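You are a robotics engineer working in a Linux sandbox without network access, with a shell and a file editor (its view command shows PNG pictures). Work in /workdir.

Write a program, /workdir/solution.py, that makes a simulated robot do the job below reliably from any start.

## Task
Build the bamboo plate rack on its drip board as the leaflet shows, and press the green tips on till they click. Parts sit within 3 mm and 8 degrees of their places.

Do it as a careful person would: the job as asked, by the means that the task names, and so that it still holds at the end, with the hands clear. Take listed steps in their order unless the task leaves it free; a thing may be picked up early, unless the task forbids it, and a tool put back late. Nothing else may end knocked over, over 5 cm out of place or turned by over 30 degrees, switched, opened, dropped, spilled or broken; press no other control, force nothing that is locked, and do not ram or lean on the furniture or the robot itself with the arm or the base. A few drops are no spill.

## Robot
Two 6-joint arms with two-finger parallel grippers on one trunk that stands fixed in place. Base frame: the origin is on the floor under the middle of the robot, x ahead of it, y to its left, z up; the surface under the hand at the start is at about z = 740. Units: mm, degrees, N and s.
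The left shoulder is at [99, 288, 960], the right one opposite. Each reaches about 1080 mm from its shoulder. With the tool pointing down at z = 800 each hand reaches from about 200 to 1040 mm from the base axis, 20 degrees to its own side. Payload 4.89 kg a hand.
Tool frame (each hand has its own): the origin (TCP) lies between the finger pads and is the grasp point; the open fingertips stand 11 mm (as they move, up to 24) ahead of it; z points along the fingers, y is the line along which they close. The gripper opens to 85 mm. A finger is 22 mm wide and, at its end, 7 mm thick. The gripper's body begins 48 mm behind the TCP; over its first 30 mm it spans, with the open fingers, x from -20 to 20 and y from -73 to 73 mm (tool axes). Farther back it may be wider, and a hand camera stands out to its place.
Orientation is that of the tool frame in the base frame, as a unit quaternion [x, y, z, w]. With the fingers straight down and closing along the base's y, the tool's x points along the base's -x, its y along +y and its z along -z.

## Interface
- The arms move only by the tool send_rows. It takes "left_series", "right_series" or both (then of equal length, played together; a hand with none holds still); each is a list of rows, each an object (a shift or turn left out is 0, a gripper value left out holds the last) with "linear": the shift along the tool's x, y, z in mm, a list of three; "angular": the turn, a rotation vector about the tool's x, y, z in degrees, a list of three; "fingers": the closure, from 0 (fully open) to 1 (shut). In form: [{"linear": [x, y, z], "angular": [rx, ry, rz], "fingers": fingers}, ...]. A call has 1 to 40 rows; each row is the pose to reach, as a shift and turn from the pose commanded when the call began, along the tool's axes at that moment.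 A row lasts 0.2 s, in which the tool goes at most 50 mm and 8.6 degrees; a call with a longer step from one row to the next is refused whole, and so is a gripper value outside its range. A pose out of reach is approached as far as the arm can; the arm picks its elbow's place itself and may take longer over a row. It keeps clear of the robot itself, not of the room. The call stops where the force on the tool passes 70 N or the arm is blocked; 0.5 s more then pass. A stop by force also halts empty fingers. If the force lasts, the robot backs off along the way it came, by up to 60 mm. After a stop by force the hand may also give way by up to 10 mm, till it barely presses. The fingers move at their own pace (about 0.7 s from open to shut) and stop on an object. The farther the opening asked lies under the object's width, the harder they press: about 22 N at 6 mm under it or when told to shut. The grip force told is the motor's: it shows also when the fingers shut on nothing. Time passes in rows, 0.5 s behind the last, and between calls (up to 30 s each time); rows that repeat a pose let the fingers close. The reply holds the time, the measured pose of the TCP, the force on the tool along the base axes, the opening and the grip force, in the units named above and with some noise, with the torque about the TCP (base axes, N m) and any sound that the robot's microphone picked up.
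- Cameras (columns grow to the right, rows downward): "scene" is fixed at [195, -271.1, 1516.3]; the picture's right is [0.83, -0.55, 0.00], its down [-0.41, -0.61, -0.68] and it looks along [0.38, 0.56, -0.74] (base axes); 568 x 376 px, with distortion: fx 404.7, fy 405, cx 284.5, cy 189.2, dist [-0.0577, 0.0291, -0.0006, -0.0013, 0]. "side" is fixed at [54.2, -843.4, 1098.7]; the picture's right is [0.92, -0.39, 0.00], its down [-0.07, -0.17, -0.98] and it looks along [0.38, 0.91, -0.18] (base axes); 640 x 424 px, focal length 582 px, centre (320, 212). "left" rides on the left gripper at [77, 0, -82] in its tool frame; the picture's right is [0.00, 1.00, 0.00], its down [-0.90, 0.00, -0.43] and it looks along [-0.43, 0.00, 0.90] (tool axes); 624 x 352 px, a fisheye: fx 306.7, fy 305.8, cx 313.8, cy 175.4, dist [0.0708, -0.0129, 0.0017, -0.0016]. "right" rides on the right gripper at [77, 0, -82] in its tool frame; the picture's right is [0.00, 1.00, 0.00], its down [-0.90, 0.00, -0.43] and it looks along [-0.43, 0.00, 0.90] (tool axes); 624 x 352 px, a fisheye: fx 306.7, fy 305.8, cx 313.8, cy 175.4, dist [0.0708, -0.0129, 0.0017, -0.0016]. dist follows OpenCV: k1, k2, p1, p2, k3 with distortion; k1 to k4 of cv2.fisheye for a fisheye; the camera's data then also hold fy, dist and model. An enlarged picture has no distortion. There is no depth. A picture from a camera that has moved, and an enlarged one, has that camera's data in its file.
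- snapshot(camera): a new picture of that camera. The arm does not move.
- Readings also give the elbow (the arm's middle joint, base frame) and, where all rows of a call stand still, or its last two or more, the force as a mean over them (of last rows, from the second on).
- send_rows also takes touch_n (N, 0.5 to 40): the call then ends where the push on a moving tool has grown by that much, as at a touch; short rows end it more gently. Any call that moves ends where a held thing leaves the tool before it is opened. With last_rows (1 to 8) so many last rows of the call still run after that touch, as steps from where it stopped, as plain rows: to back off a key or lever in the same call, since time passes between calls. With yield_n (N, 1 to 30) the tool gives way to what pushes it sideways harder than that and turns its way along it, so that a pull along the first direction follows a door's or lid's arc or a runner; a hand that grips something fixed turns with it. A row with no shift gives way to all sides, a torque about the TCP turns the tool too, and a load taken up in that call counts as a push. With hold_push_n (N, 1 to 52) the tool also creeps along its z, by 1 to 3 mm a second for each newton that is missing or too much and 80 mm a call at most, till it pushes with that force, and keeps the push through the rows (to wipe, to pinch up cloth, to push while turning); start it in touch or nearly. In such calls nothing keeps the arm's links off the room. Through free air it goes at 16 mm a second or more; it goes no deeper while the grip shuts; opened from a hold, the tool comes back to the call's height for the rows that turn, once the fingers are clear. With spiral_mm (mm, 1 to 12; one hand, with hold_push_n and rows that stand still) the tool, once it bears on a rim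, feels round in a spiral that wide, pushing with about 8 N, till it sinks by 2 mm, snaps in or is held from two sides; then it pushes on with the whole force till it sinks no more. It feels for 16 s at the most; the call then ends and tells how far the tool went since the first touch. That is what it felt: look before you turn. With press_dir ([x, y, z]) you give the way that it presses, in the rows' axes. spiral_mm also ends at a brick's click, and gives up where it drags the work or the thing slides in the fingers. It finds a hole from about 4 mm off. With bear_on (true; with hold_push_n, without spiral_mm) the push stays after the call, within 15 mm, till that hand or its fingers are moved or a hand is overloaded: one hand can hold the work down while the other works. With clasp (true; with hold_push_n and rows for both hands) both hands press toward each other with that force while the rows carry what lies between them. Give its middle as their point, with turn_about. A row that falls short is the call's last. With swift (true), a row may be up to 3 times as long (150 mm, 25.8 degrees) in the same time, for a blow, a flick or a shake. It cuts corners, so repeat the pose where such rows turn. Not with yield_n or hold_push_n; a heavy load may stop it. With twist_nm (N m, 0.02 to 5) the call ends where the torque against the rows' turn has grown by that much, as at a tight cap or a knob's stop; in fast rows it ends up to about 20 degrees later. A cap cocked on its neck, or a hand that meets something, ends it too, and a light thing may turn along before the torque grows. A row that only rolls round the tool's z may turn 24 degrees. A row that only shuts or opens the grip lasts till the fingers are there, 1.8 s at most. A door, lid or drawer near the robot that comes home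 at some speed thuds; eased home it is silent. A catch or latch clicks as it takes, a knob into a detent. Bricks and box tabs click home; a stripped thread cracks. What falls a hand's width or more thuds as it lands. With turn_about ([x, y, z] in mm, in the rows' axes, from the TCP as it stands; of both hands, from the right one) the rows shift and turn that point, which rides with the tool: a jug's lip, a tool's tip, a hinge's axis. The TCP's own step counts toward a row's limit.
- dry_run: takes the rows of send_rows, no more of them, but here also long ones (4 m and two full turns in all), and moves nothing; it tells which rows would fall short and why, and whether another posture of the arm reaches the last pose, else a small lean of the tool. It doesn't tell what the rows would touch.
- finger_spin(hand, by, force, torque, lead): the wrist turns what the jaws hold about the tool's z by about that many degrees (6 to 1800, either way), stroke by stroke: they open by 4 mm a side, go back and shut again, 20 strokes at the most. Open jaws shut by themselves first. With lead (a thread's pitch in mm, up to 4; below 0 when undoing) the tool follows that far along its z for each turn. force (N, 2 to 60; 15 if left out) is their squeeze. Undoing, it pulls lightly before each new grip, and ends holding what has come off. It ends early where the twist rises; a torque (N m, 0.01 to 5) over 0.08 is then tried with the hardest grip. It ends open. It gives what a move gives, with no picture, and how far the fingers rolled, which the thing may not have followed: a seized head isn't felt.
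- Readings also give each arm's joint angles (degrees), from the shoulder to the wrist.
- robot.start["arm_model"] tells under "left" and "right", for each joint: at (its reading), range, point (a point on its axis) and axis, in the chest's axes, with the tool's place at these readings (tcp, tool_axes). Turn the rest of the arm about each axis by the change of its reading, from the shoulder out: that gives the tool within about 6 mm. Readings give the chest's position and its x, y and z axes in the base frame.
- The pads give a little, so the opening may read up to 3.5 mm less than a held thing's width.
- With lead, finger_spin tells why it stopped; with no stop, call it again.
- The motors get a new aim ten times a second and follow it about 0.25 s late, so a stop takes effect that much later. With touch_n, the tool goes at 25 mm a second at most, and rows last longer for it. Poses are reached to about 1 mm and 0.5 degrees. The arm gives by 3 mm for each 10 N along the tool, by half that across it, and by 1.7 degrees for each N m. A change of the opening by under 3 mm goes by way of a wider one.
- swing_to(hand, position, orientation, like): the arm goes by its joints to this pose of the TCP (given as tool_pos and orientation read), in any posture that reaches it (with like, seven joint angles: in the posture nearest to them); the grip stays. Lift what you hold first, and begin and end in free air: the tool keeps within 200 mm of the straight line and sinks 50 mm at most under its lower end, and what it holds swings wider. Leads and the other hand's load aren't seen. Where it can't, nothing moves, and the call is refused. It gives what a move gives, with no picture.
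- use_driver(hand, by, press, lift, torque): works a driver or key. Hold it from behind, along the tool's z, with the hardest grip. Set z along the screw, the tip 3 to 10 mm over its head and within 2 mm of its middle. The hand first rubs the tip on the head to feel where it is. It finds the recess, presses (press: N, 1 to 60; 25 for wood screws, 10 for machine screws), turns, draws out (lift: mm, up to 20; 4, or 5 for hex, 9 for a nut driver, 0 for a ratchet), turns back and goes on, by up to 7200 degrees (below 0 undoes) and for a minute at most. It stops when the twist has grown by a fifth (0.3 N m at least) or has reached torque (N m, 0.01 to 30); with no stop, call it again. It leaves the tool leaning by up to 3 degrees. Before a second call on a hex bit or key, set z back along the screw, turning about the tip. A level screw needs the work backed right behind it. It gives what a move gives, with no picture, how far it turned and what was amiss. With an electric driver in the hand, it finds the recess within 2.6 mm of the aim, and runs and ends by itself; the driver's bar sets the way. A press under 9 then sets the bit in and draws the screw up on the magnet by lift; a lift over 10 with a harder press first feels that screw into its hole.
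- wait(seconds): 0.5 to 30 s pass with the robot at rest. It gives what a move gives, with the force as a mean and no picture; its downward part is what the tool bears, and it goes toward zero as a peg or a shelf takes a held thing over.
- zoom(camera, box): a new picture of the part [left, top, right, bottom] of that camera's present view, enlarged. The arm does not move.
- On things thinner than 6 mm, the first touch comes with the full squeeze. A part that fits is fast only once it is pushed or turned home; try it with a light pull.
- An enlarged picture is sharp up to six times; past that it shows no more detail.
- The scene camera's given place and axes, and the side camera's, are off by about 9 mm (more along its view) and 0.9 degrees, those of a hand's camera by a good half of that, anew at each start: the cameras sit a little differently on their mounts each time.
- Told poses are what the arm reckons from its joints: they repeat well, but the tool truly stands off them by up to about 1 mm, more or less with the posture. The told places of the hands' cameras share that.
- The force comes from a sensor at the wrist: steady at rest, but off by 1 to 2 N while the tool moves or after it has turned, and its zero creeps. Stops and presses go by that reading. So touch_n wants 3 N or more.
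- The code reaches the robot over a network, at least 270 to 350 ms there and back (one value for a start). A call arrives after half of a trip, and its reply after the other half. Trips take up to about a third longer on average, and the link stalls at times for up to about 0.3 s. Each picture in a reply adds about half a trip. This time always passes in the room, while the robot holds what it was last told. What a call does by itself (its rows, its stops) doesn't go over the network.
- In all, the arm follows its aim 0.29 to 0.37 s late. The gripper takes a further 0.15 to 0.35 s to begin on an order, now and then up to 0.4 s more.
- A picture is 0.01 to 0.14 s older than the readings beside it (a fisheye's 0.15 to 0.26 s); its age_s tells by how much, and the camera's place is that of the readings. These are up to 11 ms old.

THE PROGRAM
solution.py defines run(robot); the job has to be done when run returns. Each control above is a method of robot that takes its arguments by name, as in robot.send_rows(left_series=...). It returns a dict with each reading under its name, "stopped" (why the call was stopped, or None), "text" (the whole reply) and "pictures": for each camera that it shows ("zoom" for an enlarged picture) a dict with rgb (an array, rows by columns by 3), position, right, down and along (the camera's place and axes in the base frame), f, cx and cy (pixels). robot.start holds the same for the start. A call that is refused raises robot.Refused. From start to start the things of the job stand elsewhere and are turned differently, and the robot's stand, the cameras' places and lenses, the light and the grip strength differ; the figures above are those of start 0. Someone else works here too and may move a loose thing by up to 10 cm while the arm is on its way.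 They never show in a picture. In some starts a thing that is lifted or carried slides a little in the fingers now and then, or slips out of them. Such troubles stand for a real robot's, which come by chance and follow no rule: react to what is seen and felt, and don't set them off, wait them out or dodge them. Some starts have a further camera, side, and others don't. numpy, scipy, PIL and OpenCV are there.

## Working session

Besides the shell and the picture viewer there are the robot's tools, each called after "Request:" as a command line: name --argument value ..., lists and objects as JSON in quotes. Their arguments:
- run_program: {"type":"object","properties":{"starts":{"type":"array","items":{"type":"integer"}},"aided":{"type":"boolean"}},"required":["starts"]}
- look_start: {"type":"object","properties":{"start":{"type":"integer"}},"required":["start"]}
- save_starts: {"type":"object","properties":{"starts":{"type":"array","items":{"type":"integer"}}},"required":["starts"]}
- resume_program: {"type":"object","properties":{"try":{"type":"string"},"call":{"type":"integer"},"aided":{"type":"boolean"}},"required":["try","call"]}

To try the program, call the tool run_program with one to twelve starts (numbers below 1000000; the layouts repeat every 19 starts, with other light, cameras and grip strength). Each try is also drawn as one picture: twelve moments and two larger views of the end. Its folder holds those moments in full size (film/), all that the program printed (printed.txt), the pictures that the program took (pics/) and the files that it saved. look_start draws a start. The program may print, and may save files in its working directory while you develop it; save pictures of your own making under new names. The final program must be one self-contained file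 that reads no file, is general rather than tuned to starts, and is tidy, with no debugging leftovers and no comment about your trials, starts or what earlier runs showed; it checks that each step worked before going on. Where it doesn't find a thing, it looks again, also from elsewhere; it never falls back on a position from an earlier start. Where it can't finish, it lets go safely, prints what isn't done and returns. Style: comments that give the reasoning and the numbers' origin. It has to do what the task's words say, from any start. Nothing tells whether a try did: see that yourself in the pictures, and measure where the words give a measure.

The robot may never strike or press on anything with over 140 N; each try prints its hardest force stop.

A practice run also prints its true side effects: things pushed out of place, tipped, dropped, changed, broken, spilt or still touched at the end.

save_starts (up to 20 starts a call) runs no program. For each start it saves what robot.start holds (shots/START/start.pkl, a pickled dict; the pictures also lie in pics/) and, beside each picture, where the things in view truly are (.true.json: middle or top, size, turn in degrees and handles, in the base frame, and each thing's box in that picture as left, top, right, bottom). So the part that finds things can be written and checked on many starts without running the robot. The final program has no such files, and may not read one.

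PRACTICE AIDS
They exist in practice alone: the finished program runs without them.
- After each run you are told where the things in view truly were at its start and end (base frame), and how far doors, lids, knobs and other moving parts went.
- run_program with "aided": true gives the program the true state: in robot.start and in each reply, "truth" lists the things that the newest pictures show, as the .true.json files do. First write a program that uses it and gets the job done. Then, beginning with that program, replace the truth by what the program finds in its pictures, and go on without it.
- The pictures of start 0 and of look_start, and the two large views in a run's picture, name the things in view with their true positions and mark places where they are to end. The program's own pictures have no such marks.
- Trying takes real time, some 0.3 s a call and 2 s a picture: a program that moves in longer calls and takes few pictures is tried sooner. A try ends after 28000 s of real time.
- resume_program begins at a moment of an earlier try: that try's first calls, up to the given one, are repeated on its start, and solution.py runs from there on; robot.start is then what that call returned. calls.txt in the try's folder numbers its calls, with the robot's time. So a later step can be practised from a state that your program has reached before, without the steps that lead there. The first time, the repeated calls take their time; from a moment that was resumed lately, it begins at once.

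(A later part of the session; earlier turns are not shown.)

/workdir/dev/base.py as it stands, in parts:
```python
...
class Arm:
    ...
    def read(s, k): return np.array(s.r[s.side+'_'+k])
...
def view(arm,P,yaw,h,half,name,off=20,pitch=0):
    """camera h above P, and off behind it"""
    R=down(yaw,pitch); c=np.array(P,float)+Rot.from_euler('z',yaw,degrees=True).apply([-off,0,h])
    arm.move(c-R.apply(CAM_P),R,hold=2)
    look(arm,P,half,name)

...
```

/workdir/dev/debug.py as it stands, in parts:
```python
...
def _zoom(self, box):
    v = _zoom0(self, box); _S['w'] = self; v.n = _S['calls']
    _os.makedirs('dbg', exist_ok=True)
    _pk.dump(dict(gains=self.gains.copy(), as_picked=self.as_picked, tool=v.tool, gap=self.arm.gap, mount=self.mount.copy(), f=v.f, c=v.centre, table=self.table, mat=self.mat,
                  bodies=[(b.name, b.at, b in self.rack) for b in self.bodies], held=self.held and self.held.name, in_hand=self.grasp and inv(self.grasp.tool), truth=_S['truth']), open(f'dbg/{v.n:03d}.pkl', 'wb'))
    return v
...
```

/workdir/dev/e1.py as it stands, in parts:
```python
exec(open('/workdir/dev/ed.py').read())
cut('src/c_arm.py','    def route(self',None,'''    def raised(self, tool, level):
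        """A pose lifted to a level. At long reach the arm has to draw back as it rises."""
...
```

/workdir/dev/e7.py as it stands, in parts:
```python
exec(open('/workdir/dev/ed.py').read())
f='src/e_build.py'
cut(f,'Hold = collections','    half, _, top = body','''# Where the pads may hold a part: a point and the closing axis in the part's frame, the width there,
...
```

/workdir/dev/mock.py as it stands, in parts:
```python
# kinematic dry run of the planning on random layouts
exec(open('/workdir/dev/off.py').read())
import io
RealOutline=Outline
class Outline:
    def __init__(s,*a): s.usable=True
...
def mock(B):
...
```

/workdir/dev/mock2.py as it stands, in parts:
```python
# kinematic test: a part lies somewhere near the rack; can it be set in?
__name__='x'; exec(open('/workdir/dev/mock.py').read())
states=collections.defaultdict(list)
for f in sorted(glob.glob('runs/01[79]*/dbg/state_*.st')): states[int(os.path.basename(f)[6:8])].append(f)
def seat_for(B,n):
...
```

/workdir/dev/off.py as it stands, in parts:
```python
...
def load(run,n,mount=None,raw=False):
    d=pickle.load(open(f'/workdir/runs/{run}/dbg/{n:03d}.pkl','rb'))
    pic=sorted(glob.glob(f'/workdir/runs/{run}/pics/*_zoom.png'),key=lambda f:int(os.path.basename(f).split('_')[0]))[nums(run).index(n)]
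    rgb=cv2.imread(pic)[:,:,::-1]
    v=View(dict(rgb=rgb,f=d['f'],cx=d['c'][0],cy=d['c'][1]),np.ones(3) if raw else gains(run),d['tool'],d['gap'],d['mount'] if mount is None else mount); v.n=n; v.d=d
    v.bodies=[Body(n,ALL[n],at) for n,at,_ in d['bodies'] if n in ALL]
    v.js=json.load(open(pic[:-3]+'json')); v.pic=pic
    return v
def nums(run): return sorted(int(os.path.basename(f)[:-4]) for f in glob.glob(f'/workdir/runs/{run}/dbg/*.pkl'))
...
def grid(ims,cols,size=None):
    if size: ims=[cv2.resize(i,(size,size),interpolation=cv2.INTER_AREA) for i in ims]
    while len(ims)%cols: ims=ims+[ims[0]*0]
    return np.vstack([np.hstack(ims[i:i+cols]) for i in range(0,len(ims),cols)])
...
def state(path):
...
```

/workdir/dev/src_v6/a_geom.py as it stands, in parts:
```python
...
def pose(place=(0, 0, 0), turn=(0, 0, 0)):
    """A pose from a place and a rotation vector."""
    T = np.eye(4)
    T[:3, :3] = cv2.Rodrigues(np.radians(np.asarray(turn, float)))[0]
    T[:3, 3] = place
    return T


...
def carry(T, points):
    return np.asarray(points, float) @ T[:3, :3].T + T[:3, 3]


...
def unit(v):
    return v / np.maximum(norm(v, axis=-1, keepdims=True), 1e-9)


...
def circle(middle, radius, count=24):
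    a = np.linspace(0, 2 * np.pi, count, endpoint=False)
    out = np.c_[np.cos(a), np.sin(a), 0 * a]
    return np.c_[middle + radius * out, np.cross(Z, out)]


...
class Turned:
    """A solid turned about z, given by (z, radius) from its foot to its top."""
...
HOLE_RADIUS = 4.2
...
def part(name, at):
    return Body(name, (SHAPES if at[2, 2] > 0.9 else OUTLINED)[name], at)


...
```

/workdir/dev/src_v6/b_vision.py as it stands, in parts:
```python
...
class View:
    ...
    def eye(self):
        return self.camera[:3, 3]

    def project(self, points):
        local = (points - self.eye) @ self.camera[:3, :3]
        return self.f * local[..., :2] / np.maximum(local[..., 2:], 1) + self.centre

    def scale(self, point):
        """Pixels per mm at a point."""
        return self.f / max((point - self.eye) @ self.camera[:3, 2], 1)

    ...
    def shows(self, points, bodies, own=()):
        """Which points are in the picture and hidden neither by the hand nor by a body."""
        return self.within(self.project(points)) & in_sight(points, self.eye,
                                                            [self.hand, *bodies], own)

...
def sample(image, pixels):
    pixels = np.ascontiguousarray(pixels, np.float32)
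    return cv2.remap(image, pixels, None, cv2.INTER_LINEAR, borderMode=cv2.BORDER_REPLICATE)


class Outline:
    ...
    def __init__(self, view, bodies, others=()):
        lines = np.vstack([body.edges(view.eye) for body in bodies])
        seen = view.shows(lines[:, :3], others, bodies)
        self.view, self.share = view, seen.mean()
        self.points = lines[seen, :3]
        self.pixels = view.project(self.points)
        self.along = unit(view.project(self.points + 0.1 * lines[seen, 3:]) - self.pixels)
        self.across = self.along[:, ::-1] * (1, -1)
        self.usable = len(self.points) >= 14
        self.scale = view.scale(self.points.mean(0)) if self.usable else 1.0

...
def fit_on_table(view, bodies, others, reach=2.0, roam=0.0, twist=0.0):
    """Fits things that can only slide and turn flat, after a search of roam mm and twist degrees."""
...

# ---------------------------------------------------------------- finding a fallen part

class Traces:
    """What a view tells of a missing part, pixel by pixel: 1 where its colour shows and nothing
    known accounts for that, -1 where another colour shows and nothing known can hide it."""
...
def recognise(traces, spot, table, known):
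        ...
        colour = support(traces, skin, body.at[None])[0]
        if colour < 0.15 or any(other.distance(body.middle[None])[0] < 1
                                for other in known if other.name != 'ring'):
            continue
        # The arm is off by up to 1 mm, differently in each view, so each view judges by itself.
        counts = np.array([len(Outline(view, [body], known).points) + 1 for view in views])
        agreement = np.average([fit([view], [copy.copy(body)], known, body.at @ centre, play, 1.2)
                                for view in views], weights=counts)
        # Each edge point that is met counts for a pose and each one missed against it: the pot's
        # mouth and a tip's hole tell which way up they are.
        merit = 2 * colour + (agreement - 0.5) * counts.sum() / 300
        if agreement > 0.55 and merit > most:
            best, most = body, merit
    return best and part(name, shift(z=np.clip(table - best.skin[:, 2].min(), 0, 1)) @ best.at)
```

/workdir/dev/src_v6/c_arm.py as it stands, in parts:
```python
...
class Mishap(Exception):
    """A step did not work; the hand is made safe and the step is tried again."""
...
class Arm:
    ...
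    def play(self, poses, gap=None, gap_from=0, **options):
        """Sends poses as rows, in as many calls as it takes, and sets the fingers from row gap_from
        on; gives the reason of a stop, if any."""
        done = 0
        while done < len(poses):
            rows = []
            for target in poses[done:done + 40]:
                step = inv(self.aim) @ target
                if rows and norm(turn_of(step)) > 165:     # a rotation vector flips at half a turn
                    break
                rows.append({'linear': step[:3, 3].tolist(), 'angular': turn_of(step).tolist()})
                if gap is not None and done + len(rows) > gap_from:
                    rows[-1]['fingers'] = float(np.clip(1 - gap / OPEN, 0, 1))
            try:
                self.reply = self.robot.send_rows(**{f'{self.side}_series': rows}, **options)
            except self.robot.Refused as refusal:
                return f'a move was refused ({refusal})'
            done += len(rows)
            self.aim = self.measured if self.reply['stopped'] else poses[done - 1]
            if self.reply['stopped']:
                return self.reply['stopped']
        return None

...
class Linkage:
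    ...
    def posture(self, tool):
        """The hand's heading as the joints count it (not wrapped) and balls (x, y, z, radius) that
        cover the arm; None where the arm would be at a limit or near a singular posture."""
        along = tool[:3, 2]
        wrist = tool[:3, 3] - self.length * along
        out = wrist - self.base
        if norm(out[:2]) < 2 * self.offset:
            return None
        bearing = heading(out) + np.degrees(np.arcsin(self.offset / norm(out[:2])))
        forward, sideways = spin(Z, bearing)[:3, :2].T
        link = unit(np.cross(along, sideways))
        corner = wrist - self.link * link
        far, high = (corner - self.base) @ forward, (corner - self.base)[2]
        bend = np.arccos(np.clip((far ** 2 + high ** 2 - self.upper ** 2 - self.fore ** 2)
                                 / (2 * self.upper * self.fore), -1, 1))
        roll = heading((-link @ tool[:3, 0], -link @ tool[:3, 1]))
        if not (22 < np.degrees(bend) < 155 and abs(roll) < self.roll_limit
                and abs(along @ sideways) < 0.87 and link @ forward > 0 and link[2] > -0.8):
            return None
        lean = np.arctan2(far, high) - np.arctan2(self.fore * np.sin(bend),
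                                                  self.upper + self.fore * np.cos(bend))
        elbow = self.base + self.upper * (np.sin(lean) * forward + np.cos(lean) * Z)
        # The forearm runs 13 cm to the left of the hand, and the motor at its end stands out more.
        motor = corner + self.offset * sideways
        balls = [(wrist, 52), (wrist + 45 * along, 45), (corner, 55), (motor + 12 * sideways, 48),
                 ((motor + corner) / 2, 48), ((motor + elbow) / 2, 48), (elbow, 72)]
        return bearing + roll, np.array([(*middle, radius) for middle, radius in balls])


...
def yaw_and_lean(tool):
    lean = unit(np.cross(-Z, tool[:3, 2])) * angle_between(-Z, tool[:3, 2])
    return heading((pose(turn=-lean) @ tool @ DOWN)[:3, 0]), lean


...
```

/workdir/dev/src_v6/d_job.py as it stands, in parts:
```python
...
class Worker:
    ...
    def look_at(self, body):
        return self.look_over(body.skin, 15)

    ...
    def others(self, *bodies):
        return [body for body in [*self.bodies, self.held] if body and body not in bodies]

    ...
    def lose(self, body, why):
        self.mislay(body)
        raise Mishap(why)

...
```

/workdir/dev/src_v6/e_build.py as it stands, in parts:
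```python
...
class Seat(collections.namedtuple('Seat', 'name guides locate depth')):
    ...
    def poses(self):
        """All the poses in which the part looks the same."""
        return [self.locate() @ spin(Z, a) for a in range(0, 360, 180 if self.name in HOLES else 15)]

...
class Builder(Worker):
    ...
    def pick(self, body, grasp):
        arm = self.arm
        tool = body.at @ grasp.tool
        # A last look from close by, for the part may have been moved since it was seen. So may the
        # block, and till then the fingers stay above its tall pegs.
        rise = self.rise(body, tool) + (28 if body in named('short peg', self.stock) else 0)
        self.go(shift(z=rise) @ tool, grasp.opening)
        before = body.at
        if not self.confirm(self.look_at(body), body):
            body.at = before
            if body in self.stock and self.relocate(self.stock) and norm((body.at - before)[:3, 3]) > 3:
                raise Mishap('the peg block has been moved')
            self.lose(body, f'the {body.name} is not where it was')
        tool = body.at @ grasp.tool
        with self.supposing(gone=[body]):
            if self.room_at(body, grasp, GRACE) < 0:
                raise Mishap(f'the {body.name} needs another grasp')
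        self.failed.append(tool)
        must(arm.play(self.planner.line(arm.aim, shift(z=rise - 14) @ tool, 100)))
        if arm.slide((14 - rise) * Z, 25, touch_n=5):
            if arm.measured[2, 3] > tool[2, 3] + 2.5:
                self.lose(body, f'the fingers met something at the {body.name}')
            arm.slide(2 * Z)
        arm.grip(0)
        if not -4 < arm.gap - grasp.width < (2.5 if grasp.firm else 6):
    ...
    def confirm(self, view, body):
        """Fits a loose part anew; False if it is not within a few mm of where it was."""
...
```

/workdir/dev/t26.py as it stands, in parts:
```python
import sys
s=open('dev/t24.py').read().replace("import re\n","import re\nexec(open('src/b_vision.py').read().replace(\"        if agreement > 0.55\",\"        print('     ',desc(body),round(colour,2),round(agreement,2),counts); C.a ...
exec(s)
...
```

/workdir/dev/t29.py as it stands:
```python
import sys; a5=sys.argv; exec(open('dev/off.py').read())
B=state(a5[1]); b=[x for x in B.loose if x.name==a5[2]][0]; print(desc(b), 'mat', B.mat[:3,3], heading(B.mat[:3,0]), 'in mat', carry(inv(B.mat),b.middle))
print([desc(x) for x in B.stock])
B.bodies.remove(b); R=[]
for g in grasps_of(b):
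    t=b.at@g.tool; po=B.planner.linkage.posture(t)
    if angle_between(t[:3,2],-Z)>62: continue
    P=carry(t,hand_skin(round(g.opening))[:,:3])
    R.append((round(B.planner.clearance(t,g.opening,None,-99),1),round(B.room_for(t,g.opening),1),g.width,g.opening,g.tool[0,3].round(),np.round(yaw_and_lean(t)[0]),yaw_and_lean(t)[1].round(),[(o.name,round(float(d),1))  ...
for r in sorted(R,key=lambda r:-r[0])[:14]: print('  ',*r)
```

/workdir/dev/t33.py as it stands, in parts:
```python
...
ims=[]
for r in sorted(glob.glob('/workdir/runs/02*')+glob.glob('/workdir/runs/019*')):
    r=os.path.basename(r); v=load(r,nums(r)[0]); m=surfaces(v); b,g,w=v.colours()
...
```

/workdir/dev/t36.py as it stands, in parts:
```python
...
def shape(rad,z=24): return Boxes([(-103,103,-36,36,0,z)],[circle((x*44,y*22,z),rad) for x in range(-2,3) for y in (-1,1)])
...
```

```bash
cd /workdir && sed -n 1,265p src/a_geom.py; sed -n 288,330p src/a_geom.py
```

```text
"""Builds the bamboo plate rack on its drip board, in the leaflet's order.

The left hand does all the work. Its camera is calibrated first; then each part is found,
gripped, measured in the fingers, set over its measured place, felt home and checked.
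Units are mm, degrees and N. A pose is a 4 x 4 matrix; a part's origin is the middle of its foot.
"""
import collections
import contextlib
import copy
import functools
import itertools

import cv2
import numpy as np
from numpy.linalg import inv, norm
from scipy.optimize import least_squares
from scipy.spatial.transform import Rotation

X, Y, Z = np.eye(3)


# ---------------------------------------------------------------- poses

def pose(place=(0, 0, 0), turn=(0, 0, 0)):
    """A pose from a place and a rotation vector."""
    T = np.eye(4)
    T[:3, :3] = cv2.Rodrigues(np.radians(np.asarray(turn, float)))[0]
    T[:3, 3] = place
    return T


def shift(x=0.0, y=0.0, z=0.0):
    return pose((x, y, z))


def spin(axis, angle):
    return pose(turn=axis * angle)


def turn_of(T):
    return Rotation.from_matrix(T[:3, :3]).as_rotvec(degrees=True)


def carry(T, points):
    return np.asarray(points, float) @ T[:3, :3].T + T[:3, 3]


def carry_all(poses, points):
    return points @ poses[:, :3, :3].transpose(0, 2, 1) + poses[:, None, :3, 3]


def unit(v):
    return v / np.maximum(norm(v, axis=-1, keepdims=True), 1e-9)


def heading(v):
    return np.degrees(np.arctan2(v[1], v[0]))


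def angle_between(a, b):
    return np.degrees(np.arccos(np.clip(unit(a) @ unit(b), -1, 1)))


def wrap(angle):
    return (angle + 180) % 360 - 180


def span(reach, step):
    """Values from -reach to reach, with 0 among them."""
    return np.linspace(-reach, reach, 2 * int(np.ceil(reach / step)) + 1)


# ---------------------------------------------------------------- shapes
# An edge is sampled as rows of six numbers: a point and the edge's direction there.

def circle(middle, radius, count=24):
    a = np.linspace(0, 2 * np.pi, count, endpoint=False)
    out = np.c_[np.cos(a), np.sin(a), 0 * a]
    return np.c_[middle + radius * out, np.cross(Z, out)]


def segment(a, b, step):
    a, b = np.array(a, float), np.array(b, float)
    count = max(1, round(norm(b - a) / step))
    along = (np.arange(count)[:, None] + 0.5) / count
    return np.c_[a + along * (b - a), np.tile(unit(b - a), (count, 1))]


def rectangle(half_x, half_y, z, corner, step):
    """The straight parts of a rectangle with rounded corners."""
    x, y = half_x - corner, half_y - corner
    return np.vstack([segment((-x, s * half_y, z), (x, s * half_y, z), step) for s in (-1, 1)]
                     + [segment((s * half_x, -y, z), (s * half_x, y, z), step) for s in (-1, 1)])


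def prism(half_side):
    """The edges of a beam 18 wide, from the corners (x, z) of one half of its side."""
    side = half_side + [(-x, z) for x, z in half_side[::-1]]
    return np.vstack([segment((x, -9, z), (x, 9, z), 3) for x, z in side]
                     + [segment((a[0], y, a[1]), (b[0], y, b[1]), 4)
                        for a, b in zip(side, side[1:] + side[:1]) for y in (-9, 9)])


class Boxes:
    """A solid of boxes (x0, x1, y0, y1, z0, z1), with the edges that show well in a picture."""

    def __init__(self, boxes, edges=()):
        boxes = np.array(boxes, float).reshape(-1, 3, 2)
        self.low, self.high = boxes.min(2), boxes.max(2)
        self.bounds = self.low.min(0), self.high.max(0)
        self.lines = np.vstack([np.zeros((0, 6)), *edges])

    def distance(self, points):
        out = np.maximum(self.low - points[..., None, :], points[..., None, :] - self.high)
        return (norm(np.maximum(out, 0), axis=-1) + np.minimum(out.max(-1), 0)).min(-1)

    def edges(self, eye):
        return self.lines

    @functools.lru_cache(64)
    def skin(self, step=9.0):
        """Points all over the surface, closer together than a peg is thick."""
        points = []
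        for low, high in zip(self.low, self.high):
            axes = [np.linspace(a, b, int(np.ceil((b - a) / step)) + 1) for a, b in zip(low, high)]
            grid = np.stack(np.meshgrid(*axes), -1).reshape(-1, 3)
            points.append(grid[((grid == low) | (grid == high)).any(1)])
        return np.vstack(points)


class Turned:
    """A solid turned about z, given by (z, radius) from its foot to its top."""

    def __init__(self, profile, edges=()):
        self.z, self.r = np.array(profile, float).T
        radius = self.r.max()
        self.bounds = np.array([-radius, -radius, 0]), np.array([radius, radius, self.z[-1]])
        self.lines = np.vstack([np.zeros((0, 6)), *edges])
        # Outward normals (radial, z) of the foot, of each cone between two rims, and of the top.
        cones = unit(np.c_[np.diff(self.z), -np.diff(self.r)])
        self.normals = np.vstack([(0, -1), cones, (0, 1)])

    def distance(self, points):
        z = points[..., 2]
        side = np.hypot(points[..., 0], points[..., 1]) - np.interp(z, self.z, self.r)
        end = np.maximum(-z, z - self.z[-1])
        outside = np.hypot(np.maximum(side, 0), np.maximum(end, 0))
        return outside + np.minimum(np.maximum(side, end), 0)

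    def edges(self, eye):
        """The outline as seen from eye, and the rims that are creased enough to show."""
        lines = [self.lines]
        for i, (z, r) in enumerate(zip(self.z, self.r)):
            rim = circle(z * Z, r, 24 if r < 15 else 60)
            sight = eye - rim[:, :3]
            outward = (sight[:, :2] * rim[:, :2]).sum(1) / r
            below, above = (np.c_[outward, sight[:, 2]] @ self.normals[i:i + 2].T > 0).T
            creased = self.normals[i] @ self.normals[i + 1] < 0.75
            lines.append(rim[below | above if creased else below ^ above])
        for i, (radial, upward) in enumerate(self.normals[1:-1]):
            # A cone's outline runs where its normal is square to the line of sight.
            cosine = ((radial * self.r[i] + upward * (self.z[i] - eye[2]))
                      / max(radial * norm(eye[:2]), 1e-9))
            if abs(cosine) < 1 and self.z[i + 1] - self.z[i] > 1:
                for a in np.radians(heading(eye)) + np.arccos(cosine) * np.array([-1, 1]):
                    ends = [(self.r[k] * np.cos(a), self.r[k] * np.sin(a), self.z[k])
                            for k in (i, i + 1)]
                    lines.append(segment(*ends, max(1.2, (self.z[i + 1] - self.z[i]) / 24)))
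        return np.vstack(lines)

    @functools.lru_cache(64)
    def skin(self, step=9.0):
        heights = np.r_[self.z, np.arange(step, self.z[-1], step)]
        return np.vstack([circle(z * Z, r, max(6, int(r)))[:, :3]
                          for z, r in zip(heights, np.interp(heights, self.z, self.r))])


class Body:
    """A thing in the room: its shape and where it is believed to be."""

    def __init__(self, name, shape, at):
        self.name, self.shape, self.at = name, shape, at

    @property
    def middle(self):
        return carry(self.at, np.add(*self.shape.bounds) / 2)

    @property
    def skin(self):
        return carry(self.at, self.shape.skin())

    def edges(self, eye):
        local = self.shape.edges(carry(inv(self.at), eye))
        return np.c_[carry(self.at, local[:, :3]), local[:, 3:] @ self.at[:3, :3].T]

    def distance(self, points, far=40.0):
        """Distance of each point from the surface, negative inside, and far at the most."""
        local = (points - self.at[:3, 3]) @ self.at[:3, :3]
        low, high = self.shape.bounds
        near = ((local > low - far) & (local < high + far)).all(-1)
        result = np.full(near.shape, far)
        if near.any():
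            result[near] = np.minimum(self.shape.distance(local[near]), far)
        return result


# The kit's dimensions, measured in close-up pictures. All holes are 8.4 wide, for tenons and
# pins of 8; the half-laps are 18.6 wide, for wood of 18.
HOLE_RADIUS = 4.2
BAR_HOLES = np.array([(-42, 0, 10), (-17, 0, 20), (17, 0, 20), (42, 0, 10)], float)
RAIL_HOLES = np.array([(38 * k, 0, 22) for k in range(-2, 3)], float)
HOLES = {'long rail': RAIL_HOLES, 'cross bar': BAR_HOLES}
BOARD_TOP = 10.8
PIN_ROWS = (-112.0, 40.0)      # along the board, from its middle toward the ring
RING_AT = 101.0
TENON = {'short peg': 14.0, 'tall peg': 20.0}
WOODEN = (*HOLES, *TENON)
# The pegs come in a block 24 high, standing on their shoulders in two rows of holes 9 wide.
IN_BLOCK = [(name, shift(44 * (k - 2), y, 24 - TENON[name]))
            for k, name in enumerate(['short peg'] * 3 + ['tall peg'] * 2) for y in (22, -22)]

HOLE = Boxes([(-5, 5, -5, 5, -1, 0)], [circle(0 * Z, HOLE_RADIUS)])
BAR_BOXES = [(-65, 65, -9, 9, 0, 10), (-32.7, 32.7, -9, 9, 0, 20),
             (-65, -51.3, -9, 9, 0, 20), (51.3, 65, -9, 9, 0, 20)]
RAIL_BOXES = [(-98, 98, -9, 9, 10, 22), (-66.7, 66.7, -9, 9, 0, 22),
              (-98, -85.3, -9, 9, 0, 22), (85.3, 98, -9, 9, 0, 22)]
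BAR = Boxes(BAR_BOXES, [circle(hole, HOLE_RADIUS) for hole in BAR_HOLES])
RAIL = Boxes(RAIL_BOXES, [circle(hole, HOLE_RADIUS) for hole in RAIL_HOLES])
SHORT_PEG = Turned([(0, 2.8), (1.2, 4), (13.99, 4), (14, 6), (75, 6), (78, 5), (80, 0.5)])
TALL_PEG = Turned([(0, 2.8), (1.2, 4), (19.99, 4), (20, 6), (120, 6), (120.01, 4), (126.6, 4),
                   (128, 2.8)])
TIP = Turned([(0, 8.5), (13, 8.5), (16.5, 7)], [circle(0 * Z, HOLE_RADIUS)])
POT = Turned([(0, 27.85), (85, 27.85)], [circle(85 * Z, 25.7, 60)])
PIN = Turned([(0, 4), (7.5, 4), (9, 2.8)])
RING = Turned([(0, 31.9), (8.3, 31.9)], [circle(8.3 * Z, 28.6, 60)])
# The board's rim is rounded, so its edge shows 1 mm under its top.
BOARD = Boxes([(-137.7, 137.7, -74.7, 74.7, 0, 9.9)], [rectangle(137.7, 74.7, 9.9, 18, 5)])
BLOCK = Boxes([(-103, 103, -36, 36, 0, 24)],
              [rectangle(103, 36, 24, 6, 5), *(circle((*at[:2, 3], 24), 4.5) for _, at in IN_BLOCK)])
# The leaflet lies in its own x-y plane, from its lower edge up; it leans back by 30 degrees.
LEAFLET = Boxes([(0, 306, -213, 213, -8, 0)],
                [segment((0, -210, 0), (0, 210, 0), 8)]
                + [segment((5, y, 0), (150, y, 0), 6) for y in (-212, 212)])
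LEAFLET_LEAN = shift(z=2) @ spin(Y, -60)
MAT = Boxes([(-174, 174, -299, 299, 0, 0)], [rectangle(174, 299, 0, 25, 8)])

SHAPES = {'cross bar': BAR, 'long rail': RAIL, 'short peg': SHORT_PEG, 'tall peg': TALL_PEG,
          'tip': TIP, 'spoon pot': POT}
# An upright beam is measured best by its holes alone; lying any other way it needs all its edges.
OUTLINED = {**SHAPES, 'cross bar': Boxes(BAR_BOXES, [
    BAR.lines, prism([(32.7, 20), (32.7, 10), (51.3, 10), (51.3, 20), (65, 20), (65, 0)]),
    *(circle(x * X, HOLE_RADIUS) for x in BAR_HOLES[:, 0])]), 'long rail': Boxes(RAIL_BOXES, [
        RAIL.lines, prism([(66.7, 0), (66.7, 10), (85.3, 10), (85.3, 0), (98, 0), (98, 22)]),
        *(circle(x * X + 10 * Z, HOLE_RADIUS) for x in (-76, 76))])}
COUNTS = {'cross bar': 2, 'long rail': 2, 'short peg': 6, 'tall peg': 4, 'tip': 4, 'spoon pot': 1}


def part(name, at):
    return Body(name, (SHAPES if at[2, 2] > 0.9 else OUTLINED)[name], at)


def named(name, bodies):
    return [body for body in bodies if body.name == name]


    return [Body('block', BLOCK, at)] + [part(name, at @ place) for name, place in IN_BLOCK]


def fingertip(gap):
    """How far the fingertips stand ahead of the TCP: they swing on links of 57 mm,
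    from 24 mm when shut to 11 mm when open."""
    return 24 - 57 + np.sqrt(57 ** 2 - (gap / 2 - 6) ** 2)


def hand_shape(gap):
    """The gripper in the tool frame, from side views of it."""
    g, tip = gap / 2, fingertip(gap)
    knuckle = 63 + gap / 8
    boxes = [(-20, 20, -42, 42, -100, -48),       # palm
             (-38, 38, -27, 27, -200, -98), (-27, 27, -38, 38, -200, -98),    # round body
             (-55, -30, -18, 18, -120, -80),      # box on its back
             (64, 99, -13, 13, -113, -80), (38, 70, -6, 6, -125, -100)]       # camera and stalk
    for s in (-1, 1):
        boxes += [(-11, 11, s * g, s * (g + 7), tip - 38, tip),               # pad
                  (-8, 8, s * g, s * (g + 13), tip - 42, tip - 6),            # finger
                  (-14, 14, s * g, s * (g + 31), tip - 58, tip - 41),         # its joint
                  (-20, 20, s * g, s * (g + 31 + knuckle) / 2, -55, tip - 52),
                  (-20, 20, s * 20, s * knuckle, -92, -52)]
    return Boxes(boxes)


@functools.cache
def hand_skin(gap):
    """Points on the gripper, each with the room that it is to keep: 2 mm for the fingers, which
    are placed by sight, and 6 mm for the rest."""
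    skin = hand_shape(gap).skin()
    return np.c_[skin, np.where(skin[:, 2] > fingertip(gap) - 40, 2, 6)]
```

```bash
cd /workdir && export OMP_NUM_THREADS=1 && cat > dev/t40.py <<'E'
exec(open('/workdir/dev/off.py').read())
BORES={'tip':(0,HOLE_RADIUS),'spoon pot':(85,25.7)}
def ratio(view,body):
    mouth,bore=BORES[body.name]; eye=carry(inv(body.at),view.eye); L=body.shape.z[-1]
    end=np.clip(eye[2],0,L); c=abs(unit(eye-end*Z)[2])
    if c<0.03: return None
    br=lambda rs:sample(view.rgb[...,1].copy(),view.project(carry(body.at,[circle(end*Z,r)[:,:3] for r in rs])))
    inside=br(bore*np.array([.2,.4,.6,.75])); rim=br(bore+np.array([.5,1,1.5]))
    return np.percentile(inside,30)/np.median(rim.max(0)),c,end==mouth
R=[]
for r in sorted(glob.glob('runs/01[79]*')+glob.glob('runs/02*')):
    r=r[5:]; ns=nums(r); nt=0
    if len(ns)!=len(glob.glob(f'runs/{r}/pics/*_zoom.png')): print('skip',r); continue
    for n in ns:
        d=pickle.load(open(f'runs/{r}/dbg/{n:03d}.pkl','rb'))
        if d['held']: continue
        cam=d['tool']@d['mount']
        for k,(name,at,rack) in enumerate(d['bodies']):
            if name not in BORES or (rack and name=='tip'): continue
            b=part(name,at); l=carry(inv(cam),b.middle); p=d['f']*l[:2]/l[2]+d['c']
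            if l[2]<50 or norm(p-312)>(90 if name=='spoon pot' else 40) or d['f']/l[2]<(2.5 if name=='spoon pot' else 6): continue
            if name=='tip' and at[2,2]>.9:
                nt+=1
                if nt>1 and r[:3] not in('020','021'): continue
            v=load(r,n); oth=[o for o in v.bodies if norm(o.middle-b.middle)>1]
            m=fit_on_table(v,[b],oth,1.5,4,3 if abs(at[2,2])<.9 else 0); q=ratio(v,b)
            if q: 
                c=v.project(b.middle); h=int(v.scale(b.middle)*(62 if name=='spoon pot' else 16))
                R.append((name,*q,m,r,n,cv2.resize(cv2.getRectSubPix(np.clip(v.rgb[...,::-1],0,255).astype(np.uint8),(2*h,2*h),tuple(map(float,c))),(110,110),interpolation=cv2.INTER_AREA)))
pickle.dump(R,open('/tmp/ends.pkl','wb'))
for name in BORES:
    for o in (True,False):
        x=[q for q in R if q[0]==name and q[3]==o and q[4]>.3]; print(name,'open' if o else 'closed',len(x),np.sort([q[1] for q in x]).round(2).tolist()[::max(1,len(x)//25)],max([q[1] for q in x],default=0))
ims=[]
for q in sorted(R,key=lambda q:(q[0],q[3],q[1])):
    if q[4]>.3 and ((q[3] and q[1]>.33) or (not q[3] and q[1]<.93) or q[2]<.6):
        cv2.putText(q[-1],f'{"O" if q[3] else "C"}{q[1]:.2f} c{q[2]:.2f}',(1,11),0,.42,(0,255,255)); cv2.putText(q[-1],f'{q[5][9:]}/{q[6]}',(1,106),0,.4,(0,255,255)); ims.append(q[-1])
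cv2.imwrite('/tmp/w.png',grid(ims[:60],10))
E
time python3 dev/t40.py
```

```text
tip open 6 [0.25999999046325684, 0.4000000059604645, 1.0, 1.1299999952316284, 1.149999976158142, 1.1799999475479126] 1.1792798
tip closed 69 [0.9200000166893005, 0.9399999976158142, 0.9399999976158142, 0.949999988079071, 0.949999988079071, 0.9599999785423279, 0.9599999785423279, 0.9599999785423279, 0.9599999785423279, 0.9599999785423279, 0.9700000286102295, 0.9700000286102295, 0.9700000286102295, 0.9700000286102295, 0.9800000190734863, 0.9800000190734863, 0.9900000095367432, 0.9900000095367432, 0.9900000095367432, 0.9900000095367432, 0.9900000095367432, 0.9900000095367432, 0.9900000095367432, 1.0, 1.0, 1.0, 1.0, 1.0, 1.0, 1.0, 1.0099999904632568, 1.0099999904632568, 1.0299999713897705, 1.0299999713897705, 1.0499999523162842] 1.0467379
spoon pot open 80 [0.05999999865889549, 0.07000000029802322, 0.07999999821186066, 0.07999999821186066, 0.07999999821186066, 0.09000000357627869, 0.09000000357627869, 0.09000000357627869, 0.10000000149011612, 0.10000000149011612, 0.10999999940395355, 0.11999999731779099, 0.11999999731779099, 0.11999999731779099, 0.12999999523162842, 0.14000000059604645, 0.14000000059604645, 0.1599999964237213, 0.1899999976158142, 0.2199999988079071, 0.23999999463558197, 0.25, 0.25999999046325684, 0.3100000023841858, 0.36000001430511475, 0.4699999988079071, 1.0] 1.011962
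spoon pot closed 6 [0.11999999731779099, 0.14000000059604645, 0.14000000059604645, 0.14000000059604645, 0.33000001311302185, 0.3700000047683716] 0.3691588
real	0m44.520s
user	0m43.170s
sys	0m0.648s
```

View /tmp/w.png

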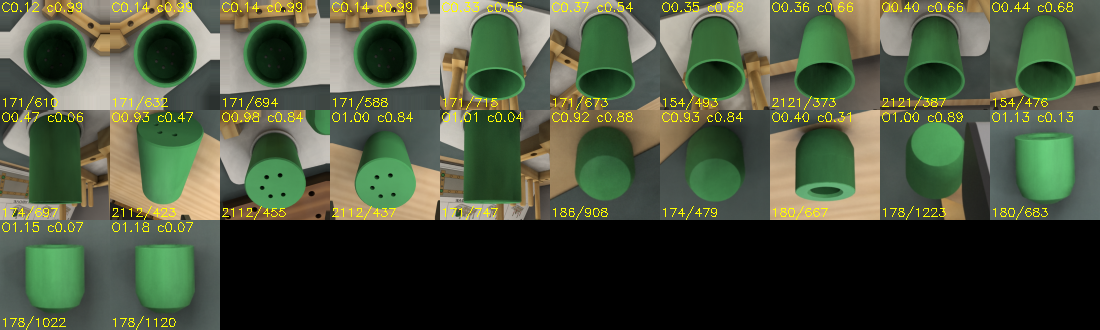

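```bash
cd /workdir && export OMP_NUM_THREADS=1 && python3 - <<'E'
import sys; sys.path.insert(0,'dev'); from ed import *
sub('src/a_geom.py',[("""TIP = Turned([(0, 8.5), (13, 8.5), (16.5, 7)], [circle(0 * Z, HOLE_RADIUS)])
POT = Turned([(0, 27.85), (85, 27.85)], [circle(85 * Z, 25.7, 60)])
""","""BORES = {'tip': (0 * Z, HOLE_RADIUS), 'spoon pot': (85 * Z, 25.7)}     # middle and radius
TIP = Turned([(0, 8.5), (13, 8.5), (16.5, 7)], [circle(*BORES['tip'])])
POT = Turned([(0, 27.85), (85, 27.85)], [circle(*BORES['spoon pot'], 60)])
""")])
sub('src/b_vision.py',[("        self.view, self.share = view, seen.mean()\n        self.points = lines[seen, :3]\n","        self.view, self.points = view, lines[seen, :3]\n"),
("""

# ---------------------------------------------------------------- finding a fallen part
""",'''

def wrong_end(view, body, others):
    """Whether a tip or the pot is seen to be the other way round, which its outline hardly tells.
    A bore is at most half as bright as its rim, whereas a closed end is evenly bright."""
    if body.name not in BORES:
        return False
    (mouth, bore), eye = BORES[body.name], carry(inv(body.at), view.eye)
    end = np.clip(eye[2], 0, body.shape.z[-1]) * Z
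    radii = np.r_[bore * np.array([0.2, 0.4, 0.6, 0.75]), bore + np.array([0.5, 1, 1.5])]
    rings = carry(body.at, [circle(end, radius)[:, :3] for radius in radii])
    if abs(unit(eye - end)[2]) < 0.25 or view.shows(np.vstack(rings), others).mean() < 0.8:
        return False
    green = sample(view.rgb, view.project(rings))[..., 1]
    hollow = np.percentile(green[:4], 30) < 0.7 * np.median(green[4:].max(0))
    return hollow != (end[2] == mouth[2])


# ---------------------------------------------------------------- finding a fallen part
'''),
("""        # Each edge point that is met counts for a pose and each one missed against it: the pot's
        # mouth and a tip's hole tell which way up they are.
        merit = 2 * colour + (agreement - 0.5) * counts.sum() / 300
""","""        # Each edge point that is met counts for a pose and each one missed against it.
        merit = (2 * colour + (agreement - 0.5) * counts.sum() / 300
                 - 0.4 * sum(wrong_end(view, body, known) for view in views))
""")])
sub('src/e_build.py',[("""        before = body.at
        if not self.confirm(self.look_at(body), body):
""","""        before, view = body.at, self.look_at(body)
        if not self.confirm(view, body):
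"""),("""            self.lose(body, f'the {body.name} is not where it was')
""","""            self.lose(body, f'the {body.name} is not where it was')
        if wrong_end(view, body, self.others(body)):
            body.at = body.at @ pose(body.shape.z[-1] * Z, 180 * X)
            raise Mishap(f'the {body.name} lies the other way round')
""")])
sub('dev/mock.py',[("RealOutline=Outline\n","RealOutline=Outline; real_wrong_end=wrong_end\ndef wrong_end(v,*a): return v is not None and real_wrong_end(v,*a)\n")])
E
cat dev/t24.py; grep -h -e "out of reach" -e "fell short" runs/02[123]*/log.txt | cut -c1-420 | head -20; sed -n '431,434p' runs/023_start2112/calls.txt | cut -c1-400
```

```text
# replay the examine calls of runs (new log format), compare with the truth
exec(open('/workdir/dev/off.py').read())
import re
def truth_of(v,name):
    t=v.d['truth']; t=t['things'] if isinstance(t,dict) else t
    return [x for x in t if x['name']==name]
for run in sys.argv[2:]:
    N=nums(run); seen=[]
    for l in open(f'runs/{run}/log.txt'):
        m=re.match(r'  \. examine ([a-z ]+) (\[.*?\]) call (\d+) (.*)',l)
        if not m or not re.search(sys.argv[1],m[1]+m[4]): continue
        name,spot,c=m[1],np.array(eval(m[2])),int(m[3])
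        if sum(norm(spot-s)<25 for s in seen)>=2: continue
        seen.append(spot)
        vs=[load(run,k) for k in N if c-8<k<=c]; known=vs[0].bodies; t=time.time()
        b=recognise([Traces(v,name,known) for v in vs],spot,vs[0].d['table'],known)
        T=[x for v in vs for x in truth_of(v,name)]; T=min(T,key=lambda x:norm(x['centre']-(b.middle if b else spot))) if T else None
        print(run[-3:],c,m[4][-22:],'->',b and desc(b),T and (T['centre'],T['tilt'],b and round(float(norm(T['centre']-b.middle)),1)),f'{time.time()-t:.0f}s',flush=True)
Trying again: the hand fell short of its goal
  . c429 t1049.3 n20 {'touch_n': 4} p [447.2, 216.8, 770.6] y-145.06 F [0.5, -0.3, -0.5] gap 55.2 left hand out of reach, approached as far as the arm can: row 16 (row 16: the arm would meet the robot's body; short by 4.0 mm and 0.0 degrees)
Trying again: the hand fell short of its goal
431 1053.2 s send_rows
432 1058.3 s send_rows
433 1059.7 s wait
434 1061.4 s send_rows
```

```bash
cd /workdir && export OMP_NUM_THREADS=1 && cat > dev/t41.py <<'E'
exec(open('/workdir/dev/off.py').read())
B=state('runs/023_start2112/dbg/state_18_431.st'); t=B.arm.aim.copy(); t[:3,3]=[447.2,216.8,770.6]
print(yaw_and_lean(t),B.planner.linkage.base); print(B.planner.linkage.posture(t)[1], carry(t,(82,0,-97)))
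j=json.load(open('start0/pics/000_side.json')); print({k:j[k] for k in j if k in('position','f')})
E
python3 dev/t41.py; (time python3 dev/t24.py 'pot' 023_start2112 020_start171 020_start174 020_start176) 2>&1 | cut -c1-200
```

```text
(np.float64(-145.0), array([ 34.32, -49.02,   0.  ])) [ 60.2 420.  960. ]
[[ 275.75   96.75  892.23   52.  ]
 [ 307.62  119.06  869.62   45.  ]
 [ 205.13  148.29  843.56   55.  ]
 [ 291.22  266.23  843.56   48.  ]
 [ 244.64  202.41  843.56   48.  ]
 [ 303.85  242.15 1038.03   48.  ]
 [ 323.56  227.77 1232.49   72.  ]] [412.25 192.33 890.23]
{'position': [54.2, -843.4, 1098.7], 'f': 582.5}
Traceback (most recent call last):
  File "/workdir/dev/t24.py", line 17, in <module>
    T=[x for v in vs for x in truth_of(v,name)]; T=min(T,key=lambda x:norm(x['centre']-(b.middle if b else spot))) if T else None
                              ~~~~~~~~^^^^^^^^
  File "/workdir/dev/t24.py", line 6, in truth_of
    return [x for x in t if x['name']==name]
                       ^
TypeError: 'NoneType' object is not iterable

real	0m31.241s
user	0m31.174s
sys	0m0.180s
```

View /workdir/start0/pics/000_side.png

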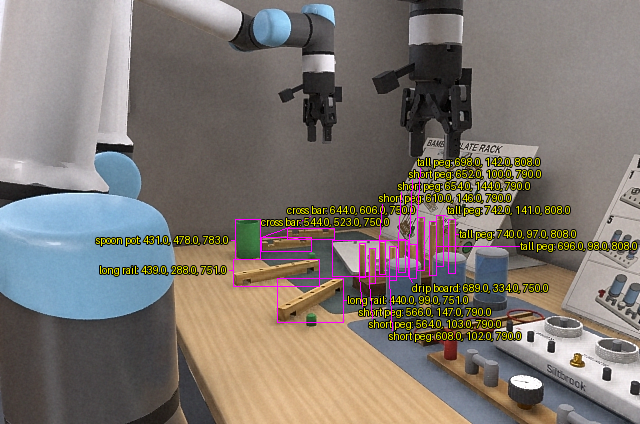

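```bash
cd /workdir && export OMP_NUM_THREADS=1 && python3 - <<'E'
import sys; sys.path.insert(0,'dev'); from ed import *
sub('src/c_arm.py',[("""        if not (22 < np.degrees(bend) < 155 and abs(roll) < self.roll_limit
""","""        # The stand that carries the arms ends 11 cm ahead of the shoulder and 16 cm under it.
        off_stand = np.hypot(max((corner - self.base)[0] - 110, 0), max(high + 160, 0))
        if not (22 < np.degrees(bend) < 155 and abs(roll) < self.roll_limit and off_stand > 80
"""),("""            self.aim = self.measured if self.reply['stopped'] else poses[done - 1]
""","""            fell_short = self.reply['stopped'] or 'out of reach' in self.reply['text']
            self.aim = self.measured if fell_short else poses[done - 1]
""")])
sub('dev/t24.py',[("t=v.d['truth'];","t=v.d['truth'] or [];")])
sub('dev/t29.py',[("B=state(a5[1]); b=","B=state(a5[1]); L=[part(*x) for x in pickle.load(open(a5[1],'rb'))['lost']]; B.loose[:0]=L; B.bodies+=L; b=")])
E
python3 dev/t29.py runs/023_start2004/dbg/state_17_429.st tip | cut -c1-200; (python3 dev/t24.py 'pot' 023_start2112 020_start171 020_start174 > /tmp/a.txt 2>&1 &  python3 dev/t24.py 'tip' 020_start178 020_start180 > /tmp/b.txt 2>&1; wait; cat /tmp/a.txt /tmp/b.txt) | cut -c1-170
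```

```text
tip(607.6,140.6,740.1|-89.7 t0.3) mat [623.99 230.06 739.5 ] 0.04092210575320163 in mat [-16.36 -89.49   8.8 ]
['block(626.8,79.8,739.5|-20.1 t0.0)']
   -0.3 -1.0 17 23 -11.0 -90.0 [-10.   0.   0.] [('board', -0.3)] []
   -0.3 -1.0 17 23 -11.0 90.0 [-10.   0.   0.] [('board', -0.3)] []
   -1.1 -1.0 17 23 -7.0 -90.0 [-0.  0.  0.] [('board', -1.1)] []
   -1.1 -1.0 17 23 -7.0 90.0 [-0.  0.  0.] [('board', -1.1)] []
   -1.3 -1.0 17 23 4.0 -105.0 [19. -5.  0.] [('block', -1.3)] []
   -1.3 -1.0 17 23 4.0 75.0 [19. -5.  0.] [('block', -1.3)] []
   -1.6 -1.0 17 31 4.0 -105.0 [19. -5.  0.] [('board', -1.6), ('block', -1.6)] []
   -1.6 -1.0 17 31 4.0 75.0 [19. -5.  0.] [('board', -1.6), ('block', -1.6)] []
   -1.8 -1.0 17 31 -3.0 -105.0 [-10.   3.   0.] [('board', -1.8), ('block', -0.9)] []
   -1.8 -1.0 17 31 -3.0 75.0 [-10.   3.   0.] [('board', -1.8), ('block', -0.9)] []
   -1.8 -1.0 17 31 -11.0 -90.0 [-10.   0.   0.] [('board', -1.8)] []
   -1.8 -1.0 17 31 -11.0 90.0 [-10.   0.   0.] [('board', -1.8)] []
   -2.0 -1.0 17 23 0.0 60.0 [ 0.  0. -0.] [('board', -2.0), ('block', -1.5)] []
   -2.0 -1.0 17 23 0.0 60.0 [ 0.  0. -0.] [('board', -2.0), ('block', -1.4)] []
112 419 9.2,768.4|-67.3 t89.8) -> spoon pot(374.4,369.2,768.4|109.4 t89.9) None 30s
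171 585 .8,836.8|176.7 t179.9) -> spoon pot(663.2,235.7,751.9|36.0 t0.0) ([663.0, 236.0, 793.0], 0, 1.4) 36s
171 606 .4,836.3|126.7 t179.9) -> spoon pot(664.0,235.6,751.3|-0.3 t0.2) ([664.0, 236.0, 793.0], 0, 1.0) 33s
171 628 5.1,836.9|-2.4 t180.0) -> spoon pot(664.1,235.2,752.0|124.4 t0.1) ([664.0, 236.0, 793.0], 0, 1.7) 31s
171 691 .9,836.6|175.9 t179.9) -> spoon pot(663.9,234.9,751.6|164.7 t0.1) ([664.0, 235.0, 793.0], 0, 1.2) 32s
174 677 38.7,767.6|55.7 t89.3) -> spoon pot(222.1,338.7,767.6|50.7 t89.2) ([264.0, 334.0, 768.0], 90, 0.5) 30s
178 791 False -> None None 0s
178 818 False -> None None 12s
178 830 False -> None None 18s
178 860 False -> None None 17s
178 1019 23.6,748.7|19.7 t90.1) -> tip(563.2,223.6,748.7|19.3 t90.1) None 16s
178 1102 .3,758.1|-76.1 t151.0) -> tip(647.3,169.3,758.1|31.2 t150.9) None 14s
178 1178 False -> None None 12s
178 1190 False -> None None 16s
178 1220 4.9,889.9|82.0 t155.5) -> None None 20s
178 1237 False -> None None 12s
180 622 71.9,740.5|-14.9 t0.4) -> tip(494.7,371.9,740.5|6.6 t0.4) None 14s
180 663 9,758.6|-177.3 t179.7) -> tip(443.0,279.9,758.6|174.8 t179.7) None 13s
```

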